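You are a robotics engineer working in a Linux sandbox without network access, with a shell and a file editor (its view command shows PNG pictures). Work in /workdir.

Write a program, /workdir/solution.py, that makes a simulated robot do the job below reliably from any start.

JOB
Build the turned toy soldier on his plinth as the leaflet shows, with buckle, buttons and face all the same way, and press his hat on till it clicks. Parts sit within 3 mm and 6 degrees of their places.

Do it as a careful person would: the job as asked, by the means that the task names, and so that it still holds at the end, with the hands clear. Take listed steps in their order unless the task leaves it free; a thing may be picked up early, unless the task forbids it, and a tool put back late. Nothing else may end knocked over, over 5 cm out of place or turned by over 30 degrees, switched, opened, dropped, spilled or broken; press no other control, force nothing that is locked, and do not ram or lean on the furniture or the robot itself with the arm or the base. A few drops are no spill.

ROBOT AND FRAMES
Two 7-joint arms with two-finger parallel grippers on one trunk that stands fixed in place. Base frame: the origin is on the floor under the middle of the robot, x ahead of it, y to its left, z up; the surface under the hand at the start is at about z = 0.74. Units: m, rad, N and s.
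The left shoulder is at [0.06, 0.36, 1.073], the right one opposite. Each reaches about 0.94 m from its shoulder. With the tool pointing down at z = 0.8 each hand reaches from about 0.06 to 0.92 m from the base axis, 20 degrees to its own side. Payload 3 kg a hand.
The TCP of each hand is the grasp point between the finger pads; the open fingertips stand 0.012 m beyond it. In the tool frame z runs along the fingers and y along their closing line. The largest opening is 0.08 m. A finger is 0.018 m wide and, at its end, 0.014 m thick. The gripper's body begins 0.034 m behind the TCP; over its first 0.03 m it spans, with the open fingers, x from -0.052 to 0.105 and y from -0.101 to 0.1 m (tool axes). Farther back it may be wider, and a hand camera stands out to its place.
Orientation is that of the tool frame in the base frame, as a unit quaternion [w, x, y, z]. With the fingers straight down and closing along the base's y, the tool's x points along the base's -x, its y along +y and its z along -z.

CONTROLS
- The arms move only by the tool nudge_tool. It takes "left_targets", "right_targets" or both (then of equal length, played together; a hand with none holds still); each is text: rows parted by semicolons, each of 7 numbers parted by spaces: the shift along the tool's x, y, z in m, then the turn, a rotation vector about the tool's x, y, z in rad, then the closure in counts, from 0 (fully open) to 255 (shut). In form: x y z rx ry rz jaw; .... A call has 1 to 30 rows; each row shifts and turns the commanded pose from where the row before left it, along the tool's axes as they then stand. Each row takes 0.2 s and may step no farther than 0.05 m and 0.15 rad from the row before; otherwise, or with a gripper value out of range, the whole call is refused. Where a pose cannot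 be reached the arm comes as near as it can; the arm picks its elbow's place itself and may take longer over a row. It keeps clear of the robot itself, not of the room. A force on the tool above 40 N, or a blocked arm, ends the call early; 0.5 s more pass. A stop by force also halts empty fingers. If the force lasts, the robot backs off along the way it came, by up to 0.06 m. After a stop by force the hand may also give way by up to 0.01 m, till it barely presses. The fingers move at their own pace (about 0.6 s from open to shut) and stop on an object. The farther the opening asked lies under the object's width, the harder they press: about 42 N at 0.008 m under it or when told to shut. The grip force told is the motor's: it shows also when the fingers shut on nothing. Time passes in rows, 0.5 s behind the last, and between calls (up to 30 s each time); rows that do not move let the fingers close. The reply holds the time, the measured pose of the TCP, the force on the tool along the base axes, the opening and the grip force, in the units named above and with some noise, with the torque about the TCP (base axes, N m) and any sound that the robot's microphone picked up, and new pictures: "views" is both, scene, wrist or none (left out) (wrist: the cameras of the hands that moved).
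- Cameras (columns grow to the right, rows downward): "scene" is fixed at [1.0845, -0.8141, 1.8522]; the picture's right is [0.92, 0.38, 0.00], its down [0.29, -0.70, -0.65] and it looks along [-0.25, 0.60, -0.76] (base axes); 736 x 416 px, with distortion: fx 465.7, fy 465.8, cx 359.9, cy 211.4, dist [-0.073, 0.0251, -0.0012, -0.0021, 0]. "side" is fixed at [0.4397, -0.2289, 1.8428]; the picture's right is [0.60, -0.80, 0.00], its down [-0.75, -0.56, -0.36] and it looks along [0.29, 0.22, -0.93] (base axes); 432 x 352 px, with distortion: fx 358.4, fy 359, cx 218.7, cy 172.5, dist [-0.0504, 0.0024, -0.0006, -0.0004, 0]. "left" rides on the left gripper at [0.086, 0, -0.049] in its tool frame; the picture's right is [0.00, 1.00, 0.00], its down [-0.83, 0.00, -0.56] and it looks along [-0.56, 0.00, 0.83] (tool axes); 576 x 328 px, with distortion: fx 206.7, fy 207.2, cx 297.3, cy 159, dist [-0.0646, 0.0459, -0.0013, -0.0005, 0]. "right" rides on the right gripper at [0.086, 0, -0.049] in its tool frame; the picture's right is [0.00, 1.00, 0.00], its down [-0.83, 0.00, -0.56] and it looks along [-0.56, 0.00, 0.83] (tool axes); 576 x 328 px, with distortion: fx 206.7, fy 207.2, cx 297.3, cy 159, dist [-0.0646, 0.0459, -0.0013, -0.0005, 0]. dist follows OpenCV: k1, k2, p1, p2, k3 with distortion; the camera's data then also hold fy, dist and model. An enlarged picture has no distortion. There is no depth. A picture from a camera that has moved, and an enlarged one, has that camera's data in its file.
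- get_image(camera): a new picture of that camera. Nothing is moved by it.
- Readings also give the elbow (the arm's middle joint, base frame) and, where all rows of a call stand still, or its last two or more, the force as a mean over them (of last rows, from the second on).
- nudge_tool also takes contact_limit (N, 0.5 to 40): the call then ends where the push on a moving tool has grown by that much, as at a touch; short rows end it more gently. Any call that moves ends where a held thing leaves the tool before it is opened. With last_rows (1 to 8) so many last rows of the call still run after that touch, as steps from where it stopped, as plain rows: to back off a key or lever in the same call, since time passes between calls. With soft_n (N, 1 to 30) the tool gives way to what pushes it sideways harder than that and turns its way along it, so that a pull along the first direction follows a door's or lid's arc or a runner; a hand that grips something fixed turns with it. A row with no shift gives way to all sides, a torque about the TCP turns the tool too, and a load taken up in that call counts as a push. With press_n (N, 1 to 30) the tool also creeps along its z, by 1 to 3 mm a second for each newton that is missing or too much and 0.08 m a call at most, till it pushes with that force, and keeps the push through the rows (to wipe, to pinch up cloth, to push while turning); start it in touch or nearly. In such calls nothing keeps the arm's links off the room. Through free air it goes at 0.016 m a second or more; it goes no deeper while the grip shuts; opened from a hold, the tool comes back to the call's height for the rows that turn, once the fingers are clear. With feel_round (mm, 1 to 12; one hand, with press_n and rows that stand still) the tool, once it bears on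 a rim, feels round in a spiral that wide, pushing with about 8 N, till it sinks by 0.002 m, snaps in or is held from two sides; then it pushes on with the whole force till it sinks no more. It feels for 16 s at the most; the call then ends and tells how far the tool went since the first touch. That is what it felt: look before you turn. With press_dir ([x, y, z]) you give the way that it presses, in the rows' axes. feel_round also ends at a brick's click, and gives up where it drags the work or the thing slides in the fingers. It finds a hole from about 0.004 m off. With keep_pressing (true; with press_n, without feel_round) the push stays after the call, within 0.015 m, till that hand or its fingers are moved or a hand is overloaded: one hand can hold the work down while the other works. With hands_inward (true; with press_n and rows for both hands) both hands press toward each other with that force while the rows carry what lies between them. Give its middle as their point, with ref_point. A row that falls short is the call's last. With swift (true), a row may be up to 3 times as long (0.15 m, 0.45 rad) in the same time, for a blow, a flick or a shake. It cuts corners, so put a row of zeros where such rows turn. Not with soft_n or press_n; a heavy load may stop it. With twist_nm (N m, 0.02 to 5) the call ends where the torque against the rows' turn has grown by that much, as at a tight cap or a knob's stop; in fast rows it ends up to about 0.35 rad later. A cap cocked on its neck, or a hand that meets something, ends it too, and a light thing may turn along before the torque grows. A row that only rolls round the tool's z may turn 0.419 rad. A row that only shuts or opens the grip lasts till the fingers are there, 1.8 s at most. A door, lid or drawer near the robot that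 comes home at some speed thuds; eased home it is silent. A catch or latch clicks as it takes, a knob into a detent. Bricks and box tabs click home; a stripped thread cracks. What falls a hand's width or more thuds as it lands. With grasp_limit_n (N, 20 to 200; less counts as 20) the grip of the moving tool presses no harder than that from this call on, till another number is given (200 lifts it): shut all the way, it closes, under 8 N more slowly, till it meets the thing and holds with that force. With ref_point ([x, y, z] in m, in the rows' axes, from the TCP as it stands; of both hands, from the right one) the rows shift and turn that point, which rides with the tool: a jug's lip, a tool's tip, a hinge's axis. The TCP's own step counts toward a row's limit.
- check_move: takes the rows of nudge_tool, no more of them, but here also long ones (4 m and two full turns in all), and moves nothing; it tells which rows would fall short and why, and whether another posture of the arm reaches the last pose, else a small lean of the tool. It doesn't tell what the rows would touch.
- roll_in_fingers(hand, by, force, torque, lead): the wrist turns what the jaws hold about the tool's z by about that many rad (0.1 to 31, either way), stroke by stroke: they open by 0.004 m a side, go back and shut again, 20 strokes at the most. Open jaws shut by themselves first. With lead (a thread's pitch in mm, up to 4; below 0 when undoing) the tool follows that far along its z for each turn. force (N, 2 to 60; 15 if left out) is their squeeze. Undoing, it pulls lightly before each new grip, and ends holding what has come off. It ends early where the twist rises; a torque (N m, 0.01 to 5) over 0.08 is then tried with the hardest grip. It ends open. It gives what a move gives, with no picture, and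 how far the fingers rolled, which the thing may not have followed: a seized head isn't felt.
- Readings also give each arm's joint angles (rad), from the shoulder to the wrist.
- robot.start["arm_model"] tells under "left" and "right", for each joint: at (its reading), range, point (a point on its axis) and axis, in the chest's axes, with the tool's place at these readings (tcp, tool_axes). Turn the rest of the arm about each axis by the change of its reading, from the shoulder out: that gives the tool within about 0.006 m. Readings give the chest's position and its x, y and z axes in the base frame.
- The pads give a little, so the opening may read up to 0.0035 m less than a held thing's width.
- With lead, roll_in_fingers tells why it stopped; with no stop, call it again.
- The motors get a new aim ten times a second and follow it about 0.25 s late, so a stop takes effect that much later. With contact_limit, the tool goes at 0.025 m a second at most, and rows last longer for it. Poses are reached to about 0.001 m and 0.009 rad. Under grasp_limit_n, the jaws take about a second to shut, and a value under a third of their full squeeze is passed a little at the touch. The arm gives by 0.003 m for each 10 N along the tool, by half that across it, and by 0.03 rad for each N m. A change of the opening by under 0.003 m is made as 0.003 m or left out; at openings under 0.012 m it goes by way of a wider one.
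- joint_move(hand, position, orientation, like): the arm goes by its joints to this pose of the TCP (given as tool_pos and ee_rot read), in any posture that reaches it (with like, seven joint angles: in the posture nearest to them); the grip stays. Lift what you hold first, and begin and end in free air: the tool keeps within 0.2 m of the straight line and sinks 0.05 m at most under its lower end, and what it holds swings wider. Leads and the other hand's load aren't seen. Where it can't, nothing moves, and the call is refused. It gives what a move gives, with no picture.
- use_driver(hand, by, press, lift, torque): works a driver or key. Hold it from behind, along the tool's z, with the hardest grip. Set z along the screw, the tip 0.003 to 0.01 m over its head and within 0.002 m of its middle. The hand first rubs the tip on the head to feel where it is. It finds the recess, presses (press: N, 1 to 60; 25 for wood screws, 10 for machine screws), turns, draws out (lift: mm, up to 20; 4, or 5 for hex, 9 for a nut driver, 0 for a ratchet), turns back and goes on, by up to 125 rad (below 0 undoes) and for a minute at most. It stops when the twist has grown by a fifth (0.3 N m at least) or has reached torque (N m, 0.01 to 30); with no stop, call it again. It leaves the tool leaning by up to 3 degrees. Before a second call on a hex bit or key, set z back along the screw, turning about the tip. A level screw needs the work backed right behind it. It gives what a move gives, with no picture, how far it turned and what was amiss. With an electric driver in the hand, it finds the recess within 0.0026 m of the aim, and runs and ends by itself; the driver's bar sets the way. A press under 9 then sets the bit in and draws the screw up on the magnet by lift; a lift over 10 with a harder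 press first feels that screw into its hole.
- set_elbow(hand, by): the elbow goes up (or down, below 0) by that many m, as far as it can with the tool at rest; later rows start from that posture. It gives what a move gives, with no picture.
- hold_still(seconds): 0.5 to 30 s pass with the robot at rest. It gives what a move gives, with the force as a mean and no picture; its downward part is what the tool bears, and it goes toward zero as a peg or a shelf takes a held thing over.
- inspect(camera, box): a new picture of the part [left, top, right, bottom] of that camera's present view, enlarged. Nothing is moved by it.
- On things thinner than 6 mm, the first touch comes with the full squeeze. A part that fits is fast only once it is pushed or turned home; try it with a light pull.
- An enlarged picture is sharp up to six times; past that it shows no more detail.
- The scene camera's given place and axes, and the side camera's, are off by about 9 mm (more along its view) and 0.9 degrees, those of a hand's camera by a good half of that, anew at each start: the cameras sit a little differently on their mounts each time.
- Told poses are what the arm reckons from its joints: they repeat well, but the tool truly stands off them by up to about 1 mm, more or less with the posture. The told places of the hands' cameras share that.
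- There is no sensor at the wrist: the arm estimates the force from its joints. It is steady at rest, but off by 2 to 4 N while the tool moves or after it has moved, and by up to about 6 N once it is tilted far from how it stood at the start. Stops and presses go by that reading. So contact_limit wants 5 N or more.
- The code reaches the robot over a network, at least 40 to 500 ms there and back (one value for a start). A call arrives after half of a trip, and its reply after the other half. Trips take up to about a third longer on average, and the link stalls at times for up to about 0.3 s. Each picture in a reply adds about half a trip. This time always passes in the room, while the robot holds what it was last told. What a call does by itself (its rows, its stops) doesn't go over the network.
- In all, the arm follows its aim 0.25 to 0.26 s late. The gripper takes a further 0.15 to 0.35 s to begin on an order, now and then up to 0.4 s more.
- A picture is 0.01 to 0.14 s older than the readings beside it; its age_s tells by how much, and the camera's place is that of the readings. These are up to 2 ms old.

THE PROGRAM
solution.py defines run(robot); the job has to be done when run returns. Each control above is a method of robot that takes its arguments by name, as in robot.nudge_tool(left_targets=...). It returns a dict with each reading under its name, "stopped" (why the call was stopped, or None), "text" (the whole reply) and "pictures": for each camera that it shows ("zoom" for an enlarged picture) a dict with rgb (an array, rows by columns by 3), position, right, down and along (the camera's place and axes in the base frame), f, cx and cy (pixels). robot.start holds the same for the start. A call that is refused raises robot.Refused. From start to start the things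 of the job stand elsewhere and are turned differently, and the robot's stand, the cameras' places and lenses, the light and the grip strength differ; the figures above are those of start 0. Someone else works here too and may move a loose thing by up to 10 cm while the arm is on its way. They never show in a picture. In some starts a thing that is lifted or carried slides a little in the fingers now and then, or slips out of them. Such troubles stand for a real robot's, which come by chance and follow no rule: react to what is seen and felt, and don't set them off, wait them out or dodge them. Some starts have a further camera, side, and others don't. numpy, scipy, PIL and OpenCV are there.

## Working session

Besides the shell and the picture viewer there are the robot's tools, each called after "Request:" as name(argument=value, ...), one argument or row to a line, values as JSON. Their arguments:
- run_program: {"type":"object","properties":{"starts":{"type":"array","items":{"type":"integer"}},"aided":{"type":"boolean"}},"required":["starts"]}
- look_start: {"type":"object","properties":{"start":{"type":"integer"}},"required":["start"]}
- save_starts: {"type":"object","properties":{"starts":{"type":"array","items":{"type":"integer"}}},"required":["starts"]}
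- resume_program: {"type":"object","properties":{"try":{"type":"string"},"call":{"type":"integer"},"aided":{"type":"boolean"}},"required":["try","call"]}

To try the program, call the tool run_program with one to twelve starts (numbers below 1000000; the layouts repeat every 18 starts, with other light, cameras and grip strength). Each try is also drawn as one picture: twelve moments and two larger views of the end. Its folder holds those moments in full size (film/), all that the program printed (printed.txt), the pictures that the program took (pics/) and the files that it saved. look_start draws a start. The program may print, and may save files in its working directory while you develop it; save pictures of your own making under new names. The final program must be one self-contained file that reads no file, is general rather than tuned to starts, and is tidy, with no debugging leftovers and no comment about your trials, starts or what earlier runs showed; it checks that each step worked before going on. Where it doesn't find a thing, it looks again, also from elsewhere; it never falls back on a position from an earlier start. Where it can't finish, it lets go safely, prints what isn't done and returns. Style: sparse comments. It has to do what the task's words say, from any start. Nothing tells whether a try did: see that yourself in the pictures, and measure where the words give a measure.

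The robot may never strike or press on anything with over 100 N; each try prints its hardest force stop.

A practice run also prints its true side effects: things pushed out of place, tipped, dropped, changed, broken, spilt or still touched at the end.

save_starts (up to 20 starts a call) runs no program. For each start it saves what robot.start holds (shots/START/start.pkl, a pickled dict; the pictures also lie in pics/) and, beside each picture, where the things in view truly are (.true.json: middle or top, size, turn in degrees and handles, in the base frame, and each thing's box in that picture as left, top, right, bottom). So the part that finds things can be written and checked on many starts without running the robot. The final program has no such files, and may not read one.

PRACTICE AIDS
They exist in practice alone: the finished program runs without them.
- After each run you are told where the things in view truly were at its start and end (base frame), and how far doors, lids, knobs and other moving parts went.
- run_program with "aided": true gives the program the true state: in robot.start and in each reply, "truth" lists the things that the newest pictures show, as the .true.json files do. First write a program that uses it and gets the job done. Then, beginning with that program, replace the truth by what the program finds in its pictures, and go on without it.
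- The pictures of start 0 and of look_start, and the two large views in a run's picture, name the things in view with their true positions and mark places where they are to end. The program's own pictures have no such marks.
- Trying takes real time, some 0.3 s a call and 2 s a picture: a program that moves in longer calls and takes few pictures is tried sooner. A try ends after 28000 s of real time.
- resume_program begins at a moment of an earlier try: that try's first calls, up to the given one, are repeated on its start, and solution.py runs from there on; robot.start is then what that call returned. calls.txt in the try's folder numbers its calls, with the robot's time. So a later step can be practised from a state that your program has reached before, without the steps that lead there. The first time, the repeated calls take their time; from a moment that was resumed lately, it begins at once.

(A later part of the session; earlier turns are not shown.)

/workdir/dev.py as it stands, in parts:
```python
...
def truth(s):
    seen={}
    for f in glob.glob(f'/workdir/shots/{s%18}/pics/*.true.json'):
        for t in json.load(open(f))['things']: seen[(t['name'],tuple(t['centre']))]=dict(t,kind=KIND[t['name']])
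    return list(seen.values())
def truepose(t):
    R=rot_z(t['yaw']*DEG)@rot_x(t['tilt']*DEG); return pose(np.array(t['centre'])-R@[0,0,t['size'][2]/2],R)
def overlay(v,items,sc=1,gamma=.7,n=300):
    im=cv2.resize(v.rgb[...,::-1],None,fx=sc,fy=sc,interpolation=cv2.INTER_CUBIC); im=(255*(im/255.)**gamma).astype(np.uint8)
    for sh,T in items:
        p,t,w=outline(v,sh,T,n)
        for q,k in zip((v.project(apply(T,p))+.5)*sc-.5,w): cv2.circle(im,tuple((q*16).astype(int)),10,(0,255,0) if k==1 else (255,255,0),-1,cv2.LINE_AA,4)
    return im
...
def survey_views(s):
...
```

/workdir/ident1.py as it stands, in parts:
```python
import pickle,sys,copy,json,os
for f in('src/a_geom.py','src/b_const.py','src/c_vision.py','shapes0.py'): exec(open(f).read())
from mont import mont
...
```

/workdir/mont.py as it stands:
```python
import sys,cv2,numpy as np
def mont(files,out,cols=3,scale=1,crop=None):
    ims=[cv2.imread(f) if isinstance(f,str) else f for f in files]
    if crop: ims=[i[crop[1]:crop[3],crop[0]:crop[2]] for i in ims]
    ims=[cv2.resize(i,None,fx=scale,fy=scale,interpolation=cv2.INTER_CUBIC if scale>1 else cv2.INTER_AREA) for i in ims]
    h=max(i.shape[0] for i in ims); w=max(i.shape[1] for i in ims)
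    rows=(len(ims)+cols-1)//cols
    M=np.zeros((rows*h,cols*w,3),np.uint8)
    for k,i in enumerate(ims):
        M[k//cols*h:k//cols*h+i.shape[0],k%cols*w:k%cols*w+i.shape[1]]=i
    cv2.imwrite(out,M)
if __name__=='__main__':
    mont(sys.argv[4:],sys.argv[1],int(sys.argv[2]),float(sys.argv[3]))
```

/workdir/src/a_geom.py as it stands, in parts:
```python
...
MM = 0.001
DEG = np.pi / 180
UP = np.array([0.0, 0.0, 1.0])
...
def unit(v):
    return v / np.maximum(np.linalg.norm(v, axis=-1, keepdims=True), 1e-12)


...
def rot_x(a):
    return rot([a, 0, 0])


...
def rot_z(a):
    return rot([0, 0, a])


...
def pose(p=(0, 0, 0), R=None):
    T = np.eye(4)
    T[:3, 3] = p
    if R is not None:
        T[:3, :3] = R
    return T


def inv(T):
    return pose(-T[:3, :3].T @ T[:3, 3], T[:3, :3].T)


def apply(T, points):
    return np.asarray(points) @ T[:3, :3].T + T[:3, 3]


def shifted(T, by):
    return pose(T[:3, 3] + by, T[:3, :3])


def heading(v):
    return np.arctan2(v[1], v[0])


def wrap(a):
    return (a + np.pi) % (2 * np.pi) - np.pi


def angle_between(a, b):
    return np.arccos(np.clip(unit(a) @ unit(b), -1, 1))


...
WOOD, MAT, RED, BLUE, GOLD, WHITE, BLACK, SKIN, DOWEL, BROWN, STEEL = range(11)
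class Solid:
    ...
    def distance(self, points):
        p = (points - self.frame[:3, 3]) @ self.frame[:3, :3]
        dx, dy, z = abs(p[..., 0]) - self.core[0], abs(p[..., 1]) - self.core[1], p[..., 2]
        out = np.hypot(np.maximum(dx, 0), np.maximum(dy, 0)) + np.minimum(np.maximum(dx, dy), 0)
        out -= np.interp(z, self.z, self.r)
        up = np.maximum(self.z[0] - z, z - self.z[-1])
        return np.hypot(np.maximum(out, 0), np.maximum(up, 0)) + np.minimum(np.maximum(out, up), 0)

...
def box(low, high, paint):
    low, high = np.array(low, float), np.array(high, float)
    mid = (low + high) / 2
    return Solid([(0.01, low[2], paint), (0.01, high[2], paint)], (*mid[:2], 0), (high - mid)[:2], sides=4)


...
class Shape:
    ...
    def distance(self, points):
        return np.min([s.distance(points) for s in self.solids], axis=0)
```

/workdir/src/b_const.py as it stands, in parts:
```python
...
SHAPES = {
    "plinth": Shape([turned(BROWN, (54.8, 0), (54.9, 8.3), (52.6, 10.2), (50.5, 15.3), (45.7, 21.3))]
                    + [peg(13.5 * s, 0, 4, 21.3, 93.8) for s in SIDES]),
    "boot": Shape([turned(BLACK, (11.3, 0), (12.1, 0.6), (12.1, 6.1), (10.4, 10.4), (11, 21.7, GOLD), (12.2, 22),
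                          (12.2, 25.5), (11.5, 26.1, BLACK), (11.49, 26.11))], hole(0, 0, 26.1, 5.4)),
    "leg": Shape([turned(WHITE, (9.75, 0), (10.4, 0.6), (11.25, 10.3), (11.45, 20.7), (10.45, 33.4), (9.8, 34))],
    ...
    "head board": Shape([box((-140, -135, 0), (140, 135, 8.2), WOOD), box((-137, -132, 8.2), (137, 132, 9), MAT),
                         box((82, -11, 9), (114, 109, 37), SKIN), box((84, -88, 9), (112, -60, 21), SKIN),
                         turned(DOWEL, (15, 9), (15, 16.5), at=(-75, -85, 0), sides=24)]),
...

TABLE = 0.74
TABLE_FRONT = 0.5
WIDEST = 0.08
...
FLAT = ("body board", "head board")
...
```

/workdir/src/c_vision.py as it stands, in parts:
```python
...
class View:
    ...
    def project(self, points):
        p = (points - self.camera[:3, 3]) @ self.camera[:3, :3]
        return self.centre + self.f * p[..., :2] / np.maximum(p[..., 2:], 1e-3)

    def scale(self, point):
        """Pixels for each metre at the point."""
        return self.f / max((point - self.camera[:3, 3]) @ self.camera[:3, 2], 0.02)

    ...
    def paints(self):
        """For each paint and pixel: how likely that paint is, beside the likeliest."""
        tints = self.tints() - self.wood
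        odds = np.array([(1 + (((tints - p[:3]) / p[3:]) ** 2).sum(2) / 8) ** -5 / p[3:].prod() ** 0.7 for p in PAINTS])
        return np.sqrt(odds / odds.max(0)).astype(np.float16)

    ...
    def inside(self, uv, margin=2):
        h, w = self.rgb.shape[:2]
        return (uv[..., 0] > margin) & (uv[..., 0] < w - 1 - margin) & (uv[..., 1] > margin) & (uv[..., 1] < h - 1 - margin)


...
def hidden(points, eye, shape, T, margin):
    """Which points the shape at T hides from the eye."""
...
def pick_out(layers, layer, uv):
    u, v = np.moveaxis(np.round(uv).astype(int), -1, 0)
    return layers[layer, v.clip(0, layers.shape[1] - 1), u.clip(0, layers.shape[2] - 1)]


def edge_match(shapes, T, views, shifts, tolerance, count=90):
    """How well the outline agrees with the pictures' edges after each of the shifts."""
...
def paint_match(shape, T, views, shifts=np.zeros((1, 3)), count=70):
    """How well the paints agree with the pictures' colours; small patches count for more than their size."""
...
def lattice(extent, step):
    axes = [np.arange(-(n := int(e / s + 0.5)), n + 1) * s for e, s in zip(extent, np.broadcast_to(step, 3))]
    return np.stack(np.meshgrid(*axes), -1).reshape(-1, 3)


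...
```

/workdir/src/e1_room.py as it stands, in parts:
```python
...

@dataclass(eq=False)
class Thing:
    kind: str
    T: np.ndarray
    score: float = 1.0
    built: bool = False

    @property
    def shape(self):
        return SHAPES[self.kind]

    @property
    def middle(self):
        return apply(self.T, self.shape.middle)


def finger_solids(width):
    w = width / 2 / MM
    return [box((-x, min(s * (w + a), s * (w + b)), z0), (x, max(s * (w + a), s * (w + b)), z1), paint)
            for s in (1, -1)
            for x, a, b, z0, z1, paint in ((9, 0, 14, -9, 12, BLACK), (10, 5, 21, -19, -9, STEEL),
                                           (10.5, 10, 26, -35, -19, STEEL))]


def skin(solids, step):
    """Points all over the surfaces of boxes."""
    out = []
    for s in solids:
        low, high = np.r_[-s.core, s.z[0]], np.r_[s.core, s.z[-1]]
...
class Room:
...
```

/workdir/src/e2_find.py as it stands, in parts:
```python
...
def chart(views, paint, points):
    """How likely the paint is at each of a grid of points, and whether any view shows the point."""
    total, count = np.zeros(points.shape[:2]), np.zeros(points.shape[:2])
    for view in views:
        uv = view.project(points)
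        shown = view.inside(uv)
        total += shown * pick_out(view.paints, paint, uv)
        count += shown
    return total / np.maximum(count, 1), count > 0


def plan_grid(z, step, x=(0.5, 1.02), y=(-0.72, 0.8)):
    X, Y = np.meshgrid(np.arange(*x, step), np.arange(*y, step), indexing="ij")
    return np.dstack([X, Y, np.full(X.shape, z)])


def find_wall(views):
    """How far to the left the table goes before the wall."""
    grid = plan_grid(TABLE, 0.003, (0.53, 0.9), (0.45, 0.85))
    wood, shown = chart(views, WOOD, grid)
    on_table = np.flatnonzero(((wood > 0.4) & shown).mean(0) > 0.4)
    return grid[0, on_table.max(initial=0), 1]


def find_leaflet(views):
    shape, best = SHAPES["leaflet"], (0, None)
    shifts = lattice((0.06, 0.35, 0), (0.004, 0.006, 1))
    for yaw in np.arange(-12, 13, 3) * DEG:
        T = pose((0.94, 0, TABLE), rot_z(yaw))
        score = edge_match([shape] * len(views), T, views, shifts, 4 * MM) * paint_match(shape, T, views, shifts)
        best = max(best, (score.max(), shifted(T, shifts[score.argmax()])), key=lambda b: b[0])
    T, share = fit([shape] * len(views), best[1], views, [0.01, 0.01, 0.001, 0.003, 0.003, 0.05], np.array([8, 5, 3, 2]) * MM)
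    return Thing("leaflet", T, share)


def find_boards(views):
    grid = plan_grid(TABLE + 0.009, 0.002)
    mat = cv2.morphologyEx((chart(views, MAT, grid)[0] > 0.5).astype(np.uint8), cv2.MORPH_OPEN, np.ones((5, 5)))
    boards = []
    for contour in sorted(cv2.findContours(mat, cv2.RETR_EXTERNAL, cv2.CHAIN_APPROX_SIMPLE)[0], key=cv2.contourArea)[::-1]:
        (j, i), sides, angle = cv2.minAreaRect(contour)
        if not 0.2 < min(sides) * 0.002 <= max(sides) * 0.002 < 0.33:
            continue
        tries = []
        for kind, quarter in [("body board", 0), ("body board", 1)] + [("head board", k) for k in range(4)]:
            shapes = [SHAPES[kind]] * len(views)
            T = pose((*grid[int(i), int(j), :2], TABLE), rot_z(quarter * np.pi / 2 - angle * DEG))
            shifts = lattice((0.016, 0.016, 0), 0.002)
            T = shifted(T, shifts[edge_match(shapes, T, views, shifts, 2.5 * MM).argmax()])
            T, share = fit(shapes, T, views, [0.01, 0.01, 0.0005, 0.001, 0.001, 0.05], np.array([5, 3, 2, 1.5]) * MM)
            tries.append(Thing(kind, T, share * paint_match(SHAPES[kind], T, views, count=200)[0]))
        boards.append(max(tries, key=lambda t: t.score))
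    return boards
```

```bash
cd /workdir; python3 - <<'E'
import re
p='src/b_const.py'; s=open(p).read()
s=s.replace('''box((82, -11, 9), (114, 109, 37), SKIN), box((84, -88, 9), (112, -60, 21), SKIN),''','''box((82, -11, 9), (114, 109, 37), DOWEL), box((84, -88, 9), (112, -60, 21), DOWEL),''')
s=s.replace('''TABLE = 0.74
''','''
@dataclass
class Kind:
    """How many there are, the main paint, in how many turns it looks the same (0: in all), and its tilts at rest."""
    count: int
    paint: int
    fold: int
    tilts: tuple
    fallen: tuple = ()


KINDS = {
    "plinth": Kind(1, BROWN, 2, (0,)),
    "skirt": Kind(1, RED, 2, (0,), (115, 150, 180)),
    "chest": Kind(1, RED, 1, (0,), (90, 165)),
    "yoke": Kind(1, BLUE, 2, (0,), (90, 140)),
    "hat": Kind(1, BLUE, 0, (0,), (86, 180)),
    "brim": Kind(1, BLACK, 0, (0,)),
    "belt": Kind(1, BLACK, 1, (0,)),
    "head": Kind(1, SKIN, 1, (0,), (90, 140)),
    "arm": Kind(2, RED, 0, (85,), (180,)),
    "boot": Kind(2, BLACK, 0, (0, 90), (180,)),
    "leg": Kind(2, WHITE, 0, (0, 90)),
    "plume": Kind(1, WHITE, 0, (0, 83)),
}

TABLE = 0.74
''')
open(p,'w').write(s)
E
cat >> src/e2_find.py <<'E'


def ground_points(view, uv, z):
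    rays = np.c_[(uv - view.centre) / view.f, np.ones(len(uv))] @ view.camera[:3, :3].T
    return view.camera[:3, 3] + rays * ((z - view.camera[2, 3]) / np.minimum(rays[:, 2], -0.05))[:, None]


def clues(views, paint, room):
    """Places on the table, a little apart, where the views show a patch of the paint."""
    places = []
    for view in views:
        size = max(3, int(0.005 * view.scale(ground_points(view, view.centre[None], TABLE)[0])))
        patch = cv2.blur((view.paints[paint] > 0.9).astype(np.float32), (size, size)) > 0.85
        depth = cv2.distanceTransform(patch.astype(np.uint8), cv2.DIST_L2, 3)[::3, ::3]
        v, u = np.nonzero(depth)
        points = ground_points(view, 3.0 * np.c_[u, v], TABLE + 0.02)
        keep = np.flatnonzero((points[:, 0] > TABLE_FRONT + 0.02) & (points[:, 0] < TABLE_BACK)
                              & (points[:, 1] < room.wall - 0.005) & (points[:, 1] > TABLE_RIGHT))
        for shape, T in view.blockers:
            keep = keep[~hidden(points[keep], view.camera[:3, 3], shape, T, 2 * MM)]
        places.append(np.c_[points[keep], depth[v, u][keep] / size])
    places, chosen = np.concatenate(places), []
    while len(places):
        chosen.append(places[places[:, 3].argmax(), :3])
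        places = places[np.linalg.norm(places[:, :3] - chosen[-1], axis=1) > 0.022]
    return chosen


def views_of(point, radius, views, most=3):
    """The views that show the ball round the point best."""
    probes = point + radius * np.array([(0, 0, 0), (1, 0, 0), (-1, 0, 0), (0, 1, 0), (0, -1, 0), (0, 0, 1)])
    worth = []
    for view in views:
        shown = view.inside(view.project(probes))
        for shape, T in view.blockers if shown.any() else ():
            shown &= ~hidden(probes, view.camera[:3, 3], shape, T, 0.0)
        worth.append((shown.mean() > 0.6) * shown.mean() ** 2 * view.scale(point))
    return [views[k] for k in np.argsort(worth)[::-1][:most] if worth[k] > 0.4 * max(worth)]


def rest_turns(kind, tilts):
    for tilt in tilts:
        if tilt % 180 or kind == "yoke":
            yaws = np.arange(0, 180 if kind in ("leg", "yoke") and tilt <= 90 else 360, 15)
        else:
            yaws = [0]
        yield from (rot_z(yaw * DEG) @ rot_x(tilt * DEG) for yaw in yaws)


def resting(shape, R, place, height=TABLE):
    return pose((*(place - R @ shape.middle)[:2], height - (shape.edges[:, :3] @ R[2]).min()), R)


def likeness(shape, T, views, tolerance, shifts=np.zeros((1, 3)), count=200):
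    return edge_match([shape] * len(views), T, views, shifts, tolerance, count) * paint_match(shape, T, views, shifts, count)


def best_spin(kind, T, views, tolerance):
    """The part turned about its own axis to where it looks as in the pictures."""
    if not KINDS[kind].fold or kind == "yoke":
        return T
    turns = [T @ pose(R=rot_z(a * DEG)) for a in np.arange(0, 360 / KINDS[kind].fold, 10)]
    return max(turns, key=lambda t: likeness(SHAPES[kind], t, views, tolerance)[0])


def search(kind, place, views, tilts, spread_by=0.02):
    """The part of that kind that agrees best with the views, near the place."""
    shape, tries = SHAPES[kind], []
    shifts = np.concatenate([lattice((spread_by, spread_by, 0), 0.0025) + z * UP for z in (0, 0.009, 0.017)[:2 + (kind == "brim")]])
    for R in rest_turns(kind, tilts):
        T = resting(shape, R, place)
        score = paint_match(shape, T, views, shifts, 50)
        if score.max() > 0.4:
            score *= edge_match([shape] * len(views), T, views, shifts, 2 * MM)
            tries.append((score.max(), shifted(T, shifts[score.argmax()])))
    found = [Thing(kind, None, 0.0)]
    for score, T in sorted(tries, key=lambda t: -t[0])[:2]:
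        if score > 0.2:
            shapes, doubt = [shape] * len(views), [0.01, 0.01, 0.004, 0.15, 0.15, 0.2]
            T = fit(shapes, T, views, doubt, np.array([4, 2.5]) * MM, 1 * MM)[0]
            T = best_spin(kind, T, views, 1.2 * MM)
            T, share = fit(shapes, T, views, doubt, np.array([2.5, 1.5, 1]) * MM, 1 * MM)
            found.append(Thing(kind, T, share * paint_match(shape, T, views, count=200)[0]))
    return max(found, key=lambda thing: thing.score)


def overlap(a, b):
    return min(u.shape.distance(apply(inv(u.T) @ v.T, v.shape.spots[::7, :3] * 0.8 + 0.2 * v.shape.middle)).min()
               for u, v in ((a, b), (b, a))) < -2 * MM or np.linalg.norm((a.middle - b.middle)[:2]) < 0.01


def find_parts(views, room, wanted, fallen=False):
    """Looks for parts of the wanted kinds that the room does not hold yet."""
    seen, found = [], []
    places = {paint: clues(views, paint, room) for paint in {KINDS[kind].paint for kind in wanted}}
    for kind in dict.fromkeys(wanted):
        for place in places[KINDS[kind].paint]:
            near = views_of(place, 0.012, views)
            if near:
                seen.append(search(kind, place, near, KINDS[kind].tilts + fallen * KINDS[kind].fallen))
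    DEBUG[:] = seen
    wanted = list(wanted)
    for thing in sorted(seen, key=lambda t: -t.score):
        others = [t for t in room.things if t.kind in KINDS] + found
        if thing.score > 0.25 and thing.kind in wanted and not any(overlap(thing, other) for other in others):
            wanted.remove(thing.kind)
            found.append(thing)
    return found


DEBUG = []
E
sed -i 's/^TABLE_FRONT = 0.5/TABLE_FRONT, TABLE_BACK, TABLE_RIGHT = 0.5, 1.03, -0.7/' src/b_const.py
cat > ft.py <<'E'
from dev import *
for s in map(int,sys.argv[1:]):
    t0=time.time(); V=survey_views(s); W=[v for v in V if v.tag=='wide']; TL=[v for v in V if v.tag=='tile']
    room=Room(); room.wall=find_wall(W); lf=find_leaflet(W); room.things=[lf]+find_boards(W)
    for v in V: v.blockers.append((lf.shape,lf.T))
    want=[k for k in KINDS for _ in range(KINDS[k].count)]
    F=find_parts(TL,room,want)
    tr=[t for t in truth(s) if t['kind'] in KINDS]; out=[]
    for t in tr:
        c=[f for f in F if f.kind==t['kind']]
        if not c: out.append(t['kind']+' MISSING'); continue
        cen=lambda f: apply(f.T,[0,0,t['size'][2]/2])
        f=min(c,key=lambda f:np.linalg.norm(cen(f)-t['centre'])); d=(cen(f)-t['centre'])*1e3
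        tilt=angle_between(f.T[:3,2],UP)/DEG
        fold=KINDS[f.kind].fold; dy=0
        if fold: dy=wrap((heading(f.T[:3,0])-t['yaw']*DEG)*fold)/fold/DEG
        elif t['tilt']>45: dy=angle_between(f.T[:3,2],truepose(t)[:3,2])/DEG
        rival=max([g.score for g in DEBUG if g.score>0 and g.kind==f.kind and all(np.linalg.norm(g.middle-x.middle)>.012 for x in c)]+[0])
        rival2=max([g.score for g in DEBUG if g.score>0 and g.kind!=f.kind and np.linalg.norm((g.middle-f.middle)[:2])<.015]+[0])
        if np.linalg.norm(d)>4 or abs(tilt-t['tilt'])>8 or abs(dy)>10 or f.score<max(rival,rival2)*1.3 or f.score<.45:
            out.append(f"{f.kind} {f.score:.2f} riv {rival:.2f}/{rival2:.2f} d {d.round(0)} tilt {tilt:.0f}/{t['tilt']} dy {dy:.0f}")
    print(s,len(F),len(tr),len(DEBUG),f'{time.time()-t0:.0f}s',*['\n    '+o for o in out],flush=True)
    pickle.dump([(f.kind,f.T,f.score) for f in room.things+F],open(f'v/F{s}.pkl','wb'))
E
export OMP_NUM_THREADS=1 OPENBLAS_NUM_THREADS=1; (python3 ft.py 19 0 4 > v/o1.txt 2>&1 &  python3 ft.py 20 21 23 > v/o2.txt 2>&1; wait); cat v/o1.txt v/o2.txt
```

```text
19 15 15 329 104s 
    boot 0.56 riv 0.48/0.14 d [ -61. -755.    1.] tilt 83/0 dy 0 
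    leg 0.87 riv 0.84/0.45 d [ 211. -201.  -15.] tilt 91/0 dy 0 
    boot 0.56 riv 0.48/0.14 d [-123. -843.    1.] tilt 83/0 dy 0 
    leg 0.87 riv 0.84/0.45 d [ 276. -277.    0.] tilt 91/90 dy 151 
    belt 0.68 riv 0.61/0.50 d [2. 0. 0.] tilt 0/0 dy 1 
    arm 0.85 riv 0.19/0.00 d [ 6. -1. -3.] tilt 86/85 dy 18 
    brim 0.75 riv 0.50/0.61 d [  6.  -4. -16.] tilt 10/0 dy 0 
    plume 0.73 riv 0.64/0.64 d [122. 637. -12.] tilt 84/0 dy 0
0 15 15 325 99s 
    boot 0.44 riv 0.39/0.19 d [ 2.  0. -1.] tilt 0/0 dy 0 
    leg 0.61 riv 0.59/0.41 d [ 2.  0. -3.] tilt 0/0 dy 0 
    boot 0.42 riv 0.39/0.00 d [ 3.  2. -6.] tilt 1/0 dy 0 
    leg 0.83 riv 0.59/0.38 d [-1. -1.  4.] tilt 92/90 dy 2 
    belt 0.75 riv 0.60/0.67 d [ 1. -0.  3.] tilt 1/0 dy 0 
    chest 0.59 riv 0.27/0.30 d [ 6.  2. -5.] tilt 2/14 dy 38 
    arm 0.82 riv 0.16/0.00 d [ 8. -2. -5.] tilt 84/85 dy 1 
    brim 0.80 riv 0.67/0.60 d [ 4. -0. -7.] tilt 8/0 dy 0 
    plume 0.77 riv 0.62/0.00 d [ 3. -1.  3.] tilt 1/0 dy 0
4 15 15 408 125s 
    leg 0.84 riv 0.68/0.00 d [  5. 120. -16.] tilt 90/0 dy 0 
    boot 0.61 riv 0.44/0.00 d [  47. -277.    8.] tilt 1/0 dy 0 
    leg 0.84 riv 0.68/0.00 d [ 0. -0. -1.] tilt 90/90 dy 179 
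    skirt 0.47 riv 0.23/0.25 d [ 2.  1. -2.] tilt 2/12 dy -1 
    belt 0.85 riv 0.65/0.69 d [-1.  0.  2.] tilt 2/0 dy 1 
    brim 0.73 riv 0.69/0.65 d [ 1. -1. -0.] tilt 2/0 dy 0 
    plume 0.82 riv 0.55/0.12 d [ 2. -1. -3.] tilt 84/83 dy 163
20 15 15 326 113s 
    boot 0.54 riv 0.48/0.00 d [ 2.  1. -2.] tilt 1/0 dy 0 
    leg 0.78 riv 0.63/0.48 d [2. 1. 0.] tilt 0/0 dy 0 
    boot 0.54 riv 0.48/0.00 d [  6. -80.  -2.] tilt 1/0 dy 0 
    leg 0.69 riv 0.63/0.40 d [ 2.  2. -3.] tilt 1/0 dy 0 
    chest 0.64 riv 0.28/0.26 d [ 3.  2. -1.] tilt 1/0 dy -179 
    yoke 0.89 riv 0.25/0.00 d [ 6.  1. -5.] tilt 3/0 dy 0 
    arm 0.42 riv 0.22/0.00 d [ 0. -0.  0.] tilt 91/90 dy 2 
    head 0.74 riv 0.22/0.00 d [-0. -0.  2.] tilt 0/0 dy 144 
    brim 0.68 riv 0.65/0.56 d [ 0. -1. -2.] tilt 6/0 dy 0 
    plume 0.72 riv 0.61/0.22 d [ 1. -0. -1.] tilt 1/0 dy 0
21 15 15 337 110s 
    boot 0.51 riv 0.51/0.23 d [  3.  -2. -10.] tilt 1/0 dy 0 
    leg 0.72 riv 0.69/0.30 d [ 2. -1.  1.] tilt 0/0 dy 0 
    leg 0.84 riv 0.69/0.32 d [ 3. -1.  0.] tilt 91/90 dy 2 
    belt 0.82 riv 0.54/0.67 d [ 2. -2.  2.] tilt 1/0 dy -0 
    chest 0.79 riv 0.43/0.23 d [ 4. -2. -1.] tilt 1/0 dy 1 
    arm 0.42 riv 0.15/0.00 d [1. 0. 1.] tilt 87/85 dy 2 
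    arm 0.68 riv 0.15/0.00 d [ 3.  1. -1.] tilt 87/85 dy 171 
    brim 0.66 riv 0.67/0.54 d [  5.  -3. -14.] tilt 9/0 dy 0 
    plume 0.70 riv 0.57/0.13 d [2. 0. 1.] tilt 1/0 dy 0 
    hat 0.75 riv 0.17/0.00 d [ 6. -1. -5.] tilt 3/0 dy 0
23 15 15 343 120s 
    boot 0.49 riv 0.34/0.00 d [ 1. -3. -3.] tilt 0/0 dy 0 
    leg 0.76 riv 0.72/0.33 d [ 1. -2.  1.] tilt 0/0 dy 0 
    boot 0.49 riv 0.34/0.00 d [ -49. -145.  -12.] tilt 0/0 dy 0 
    leg 0.76 riv 0.72/0.33 d [227. -96.  10.] tilt 0/0 dy 0 
    skirt 0.49 riv 0.22/0.33 d [ 2. -3. -2.] tilt 12/13 dy 0 
    belt 0.79 riv 0.65/0.68 d [ 0. -2.  3.] tilt 1/0 dy 0 
    yoke 0.87 riv 0.27/0.11 d [ 5. -1. -4.] tilt 5/0 dy 0 
    arm 0.46 riv 0.18/0.00 d [ 4.  1. -7.] tilt 88/76 dy 15 
    brim 0.76 riv 0.68/0.65 d [  5.  -3. -14.] tilt 10/0 dy 0 
    plume 0.69 riv 0.69/0.00 d [185. 221. -20.] tilt 82/0 dy 0
```

```bash
cd /workdir; cat > fs.py <<'E'
from dev import *
s=int(sys.argv[1])
V=survey_views(s); W=[v for v in V if v.tag=='wide']; TL=[v for v in V if v.tag=='tile']
room=Room(); room.wall=find_wall(W); lf=find_leaflet(W); room.things=[lf]+find_boards(W)
for v in V: v.blockers.append((lf.shape,lf.T))
ims=[overlay(v,[(lf.shape,lf.T)]) for v in TL]
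for paint,col in((BROWN,(0,80,160)),(RED,(0,0,255)),(BLUE,(255,0,0)),(BLACK,(255,0,255)),(SKIN,(0,255,255)),(WHITE,(0,160,0))):
    P=clues(TL,paint,room); print(paint,len(P))
    for v,im in zip(TL,ims):
        for p in P: cv2.circle(im,tuple(v.project(p).astype(int)),5,col,2)
mont(ims,'v/a.png',3)
E
python3 fs.py 19
```

```text
9 85
2 17
3 11
6 14
7 18
5 61
```

View /workdir/v/a.png

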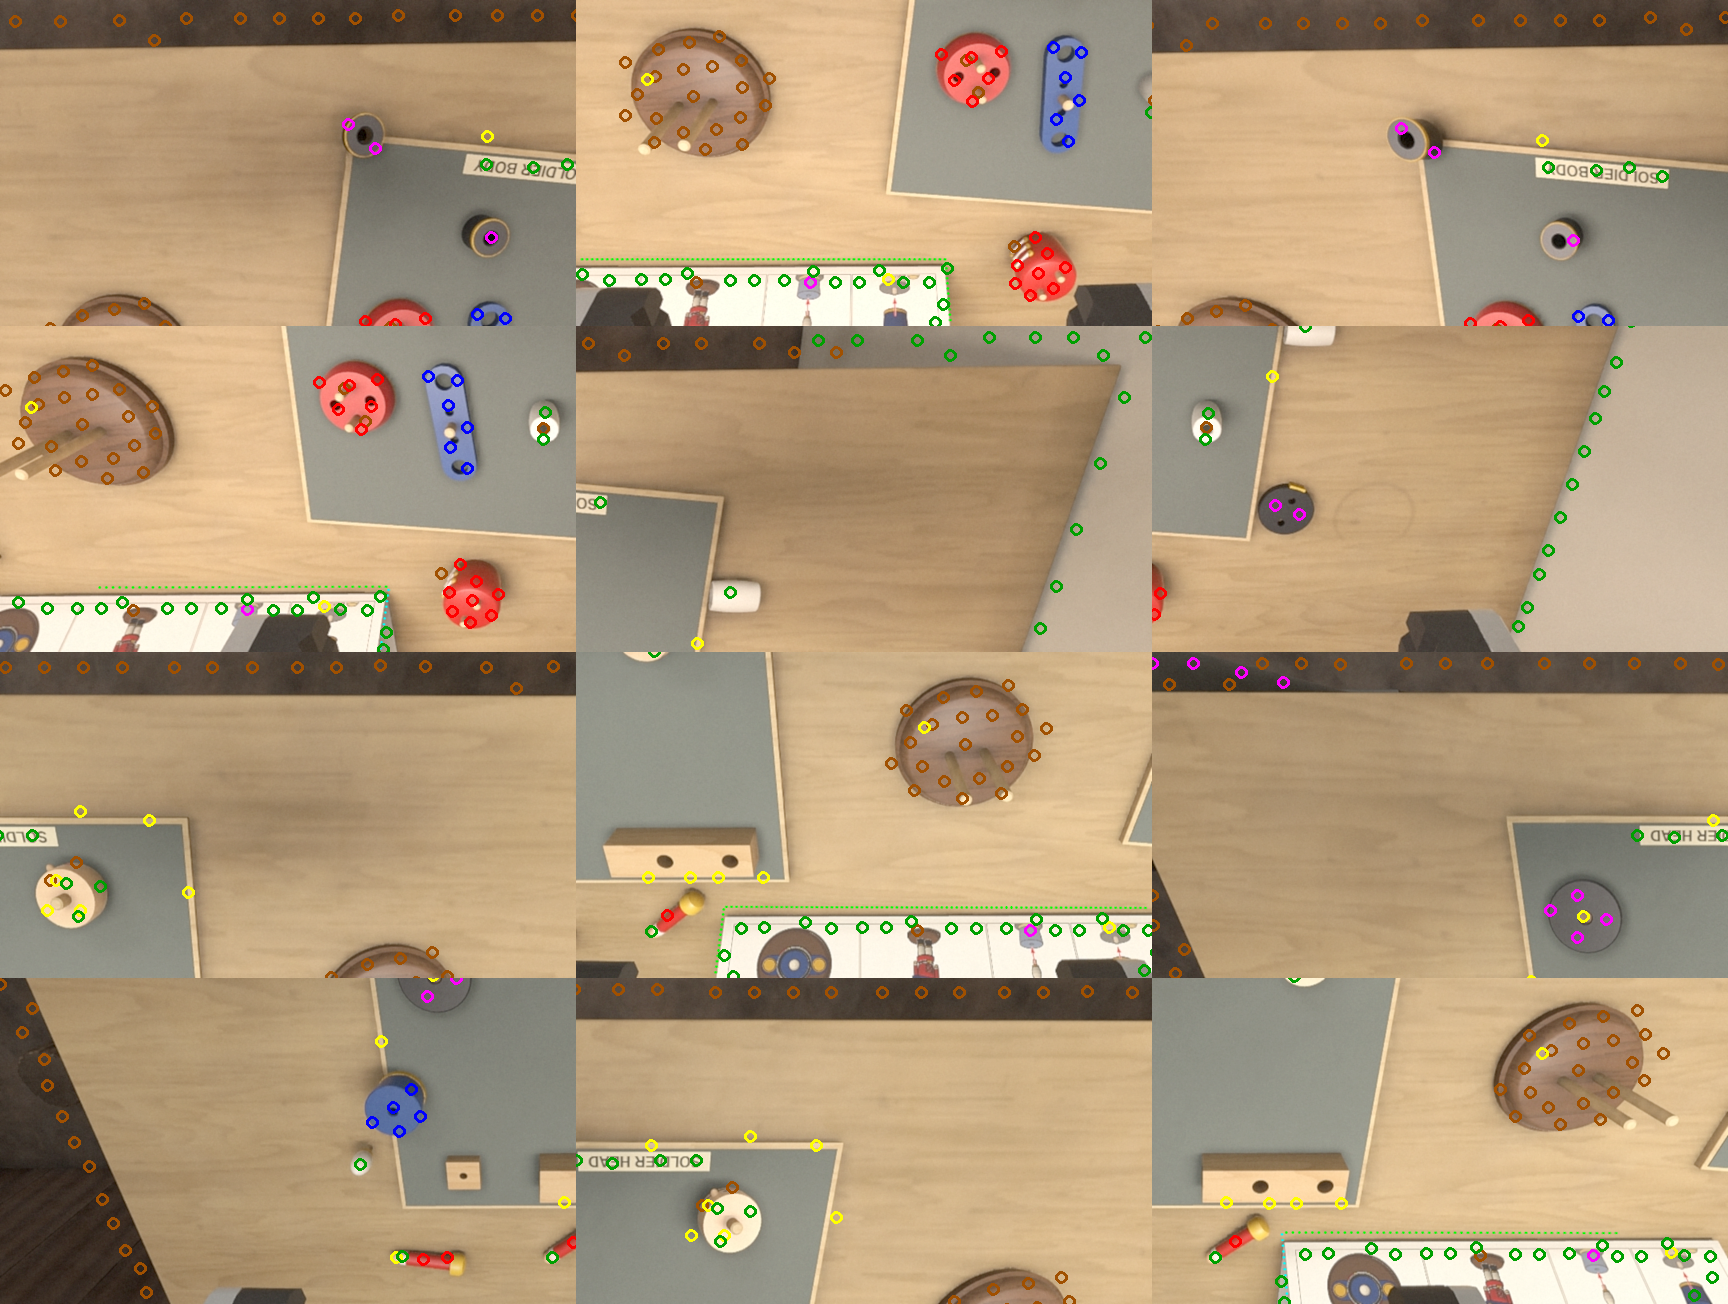

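```bash
cd /workdir; python3 - <<'E'
p='src/e2_find.py'; s=open(p).read()
a=s.index('def find_wall'); b=s.index('def find_leaflet')
s=s[:a]+'''def find_top(views):
    """The outline of the table's top, which ends at a wall on the left."""
    grid = plan_grid(TABLE, 0.004, (0.44, 1.04), (-0.9, 0.9))
    wood = (chart(views, WOOD, grid) + chart(views, MAT, grid) > 0.6).astype(np.uint8)
    wood = cv2.morphologyEx(cv2.morphologyEx(wood, cv2.MORPH_CLOSE, np.ones((3, 3))), cv2.MORPH_OPEN, np.ones((7, 7)))
    patches = cv2.findContours(wood, cv2.RETR_EXTERNAL, cv2.CHAIN_APPROX_SIMPLE)[0]
    j, i = cv2.convexHull(max(patches, key=cv2.contourArea))[:, 0].T
    return grid[i, j, :2]


def within(corners, points):
    """How far inside the convex outline the points lie."""
    sides = unit(np.roll(corners, -1, 0) - corners) @ [[0, 1], [-1, 0]]
    sides *= np.sign(((corners.mean(0) - corners) * sides).sum(1))[:, None]
    return (points[..., :2] @ sides.T - (corners * sides).sum(1)).min(-1)


'''+s[b:]
s=s.replace('''    """How likely the paint is at each of a grid of points, and whether any view shows the point."""''','''    """How likely the paint is at each of a grid of points."""''')
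s=s.replace('return total / np.maximum(count, 1), count > 0','return total / np.maximum(count, 1)').replace('chart(views, MAT, grid)[0] > 0.5','chart(views, MAT, grid) > 0.5')
s=s.replace('def plan_grid(z, step, x=(0.5, 1.02), y=(-0.72, 0.8)):','def plan_grid(z, step, x=(0.5, 1.02), y=(-0.72, 0.8)):')
a=s.index('def clues'); b=s.index('def views_of')
s=s[:a]+'''def clues(views, paint, room, spacing):
    """Places on the table, a little apart, where the views show a patch of the paint that nothing known explains."""
    places = []
    for view in views:
        size = max(3, int(0.005 * view.scale(ground_points(view, view.centre[None], TABLE)[0])))
        patch = cv2.blur((view.paints[paint] > 0.9).astype(np.float32), (size, size)) > 0.85
        depth = cv2.distanceTransform(patch.astype(np.uint8), cv2.DIST_L2, 3)[::size // 2 + 1, ::size // 2 + 1]
        uv = np.argwhere(depth)[:, ::-1] * (size // 2 + 1.0)
        points = ground_points(view, uv, TABLE - 0.01)
        keep = np.flatnonzero(within(room.top, points) > 0.008)
        for shape, T in view.blockers + [(t.shape, t.T) for t in room.things if t.kind not in FLAT]:
            keep = keep[~hidden(points[keep], view.camera[:3, 3], shape, T, 4 * MM)]
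        places.append(np.c_[ground_points(view, uv[keep], TABLE + 0.02), depth[depth > 0][keep] / size])
    places, chosen = np.concatenate(places), []
    while len(places):
        chosen.append(places[places[:, 3].argmax(), :3])
        places = places[np.linalg.norm(places[:, :3] - chosen[-1], axis=1) > spacing]
    return chosen


'''+s[b:]
a=s.index('def search'); 
s=s[:a]+'''def stands_out(kind, T, views):
    """The share of the part's surroundings in the views that has not its own paint."""
    same = []
    for view in views:
        uv = view.project(apply(T, SHAPES[kind].edges[:, :3]))
        hull = cv2.convexHull(uv.astype(np.float32))[:, 0]
        hull = np.r_[hull, hull[:1]]
        way = np.r_[0, np.cumsum(np.linalg.norm(np.diff(hull, axis=0), axis=1))]
        ring = np.c_[[np.interp(np.linspace(0, way[-1], 40), way, c) for c in hull.T]].T
        ring += unit(ring - ring.mean(0)) * 0.004 * view.scale(T[:3, 3])
        same.extend(pick_out(view.paints, KINDS[kind].paint, ring[view.inside(ring)]) > 0.9)
    return 1 - np.mean(same) if same else 0.0


def search(kind, place, views, tilts):
    """The part of that kind that agrees best with the views, near the place."""
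    shape, tries = SHAPES[kind], []
    reach = 0.012 + 0.4 * shape.size
    shifts = np.concatenate([lattice((reach, reach, 0), 0.0025) + z * UP for z in (0, 0.009, 0.017)[:2 + (kind == "brim")]])
    for R in rest_turns(kind, tilts):
        T = resting(shape, R, place)
        score = paint_match(shape, T, views, shifts, 50)
        likely = shifts[score > max(0.4, 0.7 * score.max())]
        if len(likely):
            score = score[score > max(0.4, 0.7 * score.max())] * edge_match([shape] * len(views), T, views, likely, 2 * MM)
            tries.append((score.max(), shifted(T, likely[score.argmax()])))
    tries.sort(key=lambda t: -t[0])
    unlike = [t for t in tries if angle_between(t[1][:3, 2], tries[0][1][:3, 2]) > 0.8]
    found = [Thing(kind, None, 0.0)]
    for score, T in tries[:1] + unlike[:1]:
        if score > max(0.2, 0.6 * tries[0][0]):
            shapes, doubt = [shape] * len(views), [0.01, 0.01, 0.003, 0.1, 0.1, 0.2]
            T = fit(shapes, T, views, doubt, np.array([4, 2.5]) * MM, 1 * MM)[0]
            T = best_spin(kind, T, views, 1.2 * MM)
            T, share = fit(shapes, T, views, doubt, np.array([2.5, 1.5, 1]) * MM, 1 * MM)
            found.append(Thing(kind, T, share * paint_match(shape, T, views, count=200)[0] * stands_out(kind, T, views) ** 2))
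    return max(found, key=lambda thing: thing.score)


def overlap(a, b):
    depth = min(u.shape.distance(apply(inv(u.T) @ v.T, v.shape.spots[::7, :3] * 0.8 + 0.2 * v.shape.middle)).min()
                for u, v in ((a, b), (b, a)))
    return depth < -2 * MM or np.linalg.norm((a.middle - b.middle)[:2]) < 0.01


def find_parts(views, room, wanted, fallen=False):
    """Adds to the room the wanted parts that the views show, the large ones first."""
    for group in GROUPS:
        seen = []
        for kind in set(group) & set(wanted):
            for place in clues(views, KINDS[kind].paint, room, max(0.022, SHAPES[kind].size)):
                near = views_of(place, 0.012, views)
                if near:
                    seen.append(search(kind, place, near, KINDS[kind].tilts + fallen * KINDS[kind].fallen))
        DEBUG.extend(seen)
        for thing in sorted(seen, key=lambda t: -t.score):
            if thing.score > 0.22 and thing.kind in wanted and not any(overlap(thing, t) for t in room.things if t.kind in KINDS):
                wanted.remove(thing.kind)
                room.things.append(thing)


GROUPS = (("plinth",), ("skirt", "chest"), ("yoke", "hat"), ("brim", "belt"), ("head",), ("arm",), ("boot",), ("leg", "plume"))
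DEBUG = []
'''
open(p,'w').write(s)
p='ft.py'; s=open(p).read()
s=s.replace("room.wall=find_wall(W); lf=find_leaflet(W); room.things=[lf]+find_boards(W)","room.top=find_top(W); lf=find_leaflet(W); room.things=[lf]+find_boards(W); DEBUG.clear()\n    lf.T=fit([lf.shape]*len(TL),lf.T,TL,[.01,.01,.001,.003,.02,.05],np.array([8,5,3,2])*MM,1*MM)[0]")
s=s.replace("F=find_parts(TL,room,want)","find_parts(TL,room,want); F=room.things[3:]").replace("for f in room.things+F","for f in room.things").replace("np.linalg.norm(d)>4","np.linalg.norm(d[:2])>6 or abs(d[2])>7").replace("f.score<.45","f.score<.35")
s=s.replace("f'{time.time()-t0:.0f}s'","room.top.min(0),room.top.max(0),f'{time.time()-t0:.0f}s'")
open(p,'w').write(s)
E
sed -i 's/^TABLE_FRONT, TABLE_BACK, TABLE_RIGHT = .*/TABLE_FRONT = 0.5/' src/b_const.py
export OMP_NUM_THREADS=1 OPENBLAS_NUM_THREADS=1; (python3 ft.py 19 0 4 10 24 25 26 > v/o1.txt 2>&1 &  python3 ft.py 20 21 23 29 30 31 32 > v/o2.txt 2>&1; wait); cat v/o1.txt v/o2.txt
```

```text
19 15 15 89 [ 0.53 -0.7 ] [1.04 0.64] 29s 
    leg 0.74 riv 0.31/0.17 d [-0. -2.  4.] tilt 89/90 dy 179 
    belt 0.68 riv 0.61/0.51 d [2. 0. 1.] tilt 0/0 dy 1 
    chest 0.65 riv 0.30/0.14 d [ 2. -0. -0.] tilt 2/0 dy 180 
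    arm 0.59 riv 0.00/0.00 d [-1.  1.  5.] tilt 85/85 dy 13 
    brim 0.75 riv 0.51/0.61 d [ 4. -3. -8.] tilt 2/0 dy 0
0 15 15 69 [ 0.53 -0.65] [1.04 0.69] 24s 
    leg 0.84 riv 0.32/0.12 d [ 0. -0.  3.] tilt 89/90 dy 179 
    belt 0.74 riv 0.53/0.67 d [ 3.  0. -2.] tilt 3/0 dy -1 
    chest 0.58 riv 0.24/0.00 d [ 6.  2. -5.] tilt 2/14 dy 38 
    arm 0.80 riv 0.00/0.00 d [ 8. -2. -4.] tilt 85/85 dy 1 
    brim 0.77 riv 0.67/0.53 d [  6.  -1. -15.] tilt 1/0 dy 0
4 15 15 76 [ 0.53 -0.61] [1.04 0.74] 27s 
    belt 0.84 riv 0.58/0.68 d [-1.  0.  3.] tilt 1/0 dy 1 
    brim 0.73 riv 0.68/0.58 d [ 2. -1. -0.] tilt 2/0 dy 0 
    plume 0.81 riv 0.30/0.13 d [ 2. -1. -2.] tilt 83/83 dy 163
10 15 15 92 [ 0.53 -0.81] [1.04 0.54] 34s 
    chest 0.43 riv 0.44/0.09 d [ 2. -1. -0.] tilt 5/21 dy 35 
    arm 0.59 riv 0.00/0.00 d [ 8. -3. -6.] tilt 80/77 dy 7 
    hat 0.43 riv 0.13/0.00 d [ 6. -8. -9.] tilt 10/24 dy 0
24 15 15 85 [ 0.53 -0.75] [1.04 0.59] 34s 
    boot 0.70 riv 0.00/0.00 d [ 4. -1. -3.] tilt 90/90 dy 179 
    belt 0.80 riv 0.55/0.63 d [ 2. -0.  2.] tilt 1/0 dy -0 
    chest 0.41 riv 0.32/0.07 d [1. 2. 2.] tilt 8/13 dy 166 
    head 0.69 riv 0.00/0.00 d [2. 0. 3.] tilt 0/0 dy -170 
    brim 0.80 riv 0.63/0.55 d [2. 1. 5.] tilt 0/0 dy 0
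25 15 15 99 [ 0.53 -0.7 ] [1.04 0.64] 36s 
    boot 0.45 riv 0.00/0.00 d [ 0. -1.  9.] tilt 3/0 dy 0 
    skirt 0.47 riv 0.09/0.28 d [ 3.  1. -1.] tilt 9/19 dy -12 
    belt 0.54 riv 0.68/0.61 d [-0.  0. -1.] tilt 9/18 dy 1 
    chest 0.43 riv 0.28/0.09 d [ 3.  2. -3.] tilt 6/16 dy 167 
    brim 0.88 riv 0.61/0.68 d [ 1. -2. -5.] tilt 7/0 dy 0
26 15 15 73 [ 0.53 -0.65] [1.04 0.69] 28s 
    boot 0.44 riv 0.00/0.00 d [ 3.  3. -3.] tilt 12/0 dy 0 
    belt 0.82 riv 0.59/0.75 d [ 1.  1. -3.] tilt 2/0 dy 0 
    chest 0.29 riv 0.21/0.11 d [ 3. -0. -3.] tilt 3/19 dy -12 
    head 0.80 riv 0.00/0.00 d [0. 0. 2.] tilt 0/0 dy -104 
    brim 0.79 riv 0.75/0.59 d [ 1. -1.  0.] tilt 4/0 dy 0
20 15 15 82 [ 0.52 -0.7 ] [1.04 0.64] 33s 
    arm 0.30 riv 0.00/0.00 d [0. 2. 2.] tilt 86/90 dy 10 
    head 0.67 riv 0.00/0.00 d [-0.  0.  2.] tilt 0/0 dy -177 
    brim 0.67 riv 0.58/0.56 d [  4.  -2. -11.] tilt 7/0 dy 0
21 15 15 82 [ 0.53 -0.7 ] [1.04 0.64] 27s 
    boot 0.49 riv 0.00/0.22 d [  3.  -2. -11.] tilt 2/0 dy 0 
    belt 0.81 riv 0.52/0.66 d [ 2. -2.  0.] tilt 2/0 dy -0 
    arm 0.67 riv 0.00/0.00 d [ 3.  1. -1.] tilt 87/85 dy 171 
    brim 0.67 riv 0.66/0.52 d [  5.  -3. -12.] tilt 7/0 dy 0 
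    hat 0.72 riv 0.14/0.00 d [ 6. -1. -5.] tilt 2/0 dy 0
23 15 15 93 [ 0.53 -0.7 ] [1.04 0.64] 32s 
    skirt 0.45 riv 0.10/0.34 d [ 3. -2. -1.] tilt 5/13 dy -4 
    belt 0.79 riv 0.64/0.67 d [ 0. -2.  2.] tilt 1/0 dy 0 
    arm 0.46 riv 0.00/0.00 d [ 5.  1. -7.] tilt 88/76 dy 15 
    brim 0.77 riv 0.67/0.64 d [  4.  -3. -13.] tilt 7/0 dy 0
29 15 15 80 [ 0.53 -0.75] [1.04 0.59] 31s 
    belt 0.76 riv 0.59/0.43 d [ 1. -1.  0.] tilt 2/0 dy 0 
    chest 0.69 riv 0.36/0.16 d [ 2.  1. -2.] tilt 1/0 dy 180 
    head 0.50 riv 0.00/0.00 d [ -2.  -3. -14.] tilt 7/22 dy -105
30 15 15 76 [ 0.53 -0.6 ] [1.04 0.74] 28s 
    leg 0.70 riv 0.29/0.00 d [-4. -1.  7.] tilt 1/0 dy 0 
    skirt 0.85 riv 0.13/0.75 d [ 2.  1. -3.] tilt 12/12 dy 1 
    belt 0.74 riv 0.58/0.52 d [1. 1. 1.] tilt 1/0 dy -0 
    chest 0.69 riv 0.75/0.13 d [ 2.  2. -1.] tilt 1/0 dy 180 
    arm 0.57 riv 0.00/0.00 d [-1.  0.  2.] tilt 92/96 dy 12
31 15 15 90 [ 0.53 -0.7 ] [1.04 0.64] 29s 
    leg 0.92 riv 0.31/0.15 d [ 2.  0. -1.] tilt 90/90 dy 180 
    belt 0.68 riv 0.64/0.65 d [ 2.  0. -4.] tilt 8/12 dy -4 
    chest 0.75 riv 0.20/0.11 d [ 2. -0. -1.] tilt 1/0 dy -179 
    brim 0.77 riv 0.65/0.64 d [  6.  -2. -12.] tilt 6/0 dy 0
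32 15 15 73 [ 0.52 -0.7 ] [1.04 0.64] 28s 
    belt 0.78 riv 0.62/0.56 d [1. 0. 2.] tilt 1/0 dy 0 
    chest 0.69 riv 0.24/0.09 d [3. 1. 1.] tilt 1/0 dy 179 
    arm 0.56 riv 0.00/0.00 d [12. -4. -6.] tilt 84/92 dy 8 
    brim 0.77 riv 0.56/0.62 d [  6.  -4. -11.] tilt 3/0 dy 0
```

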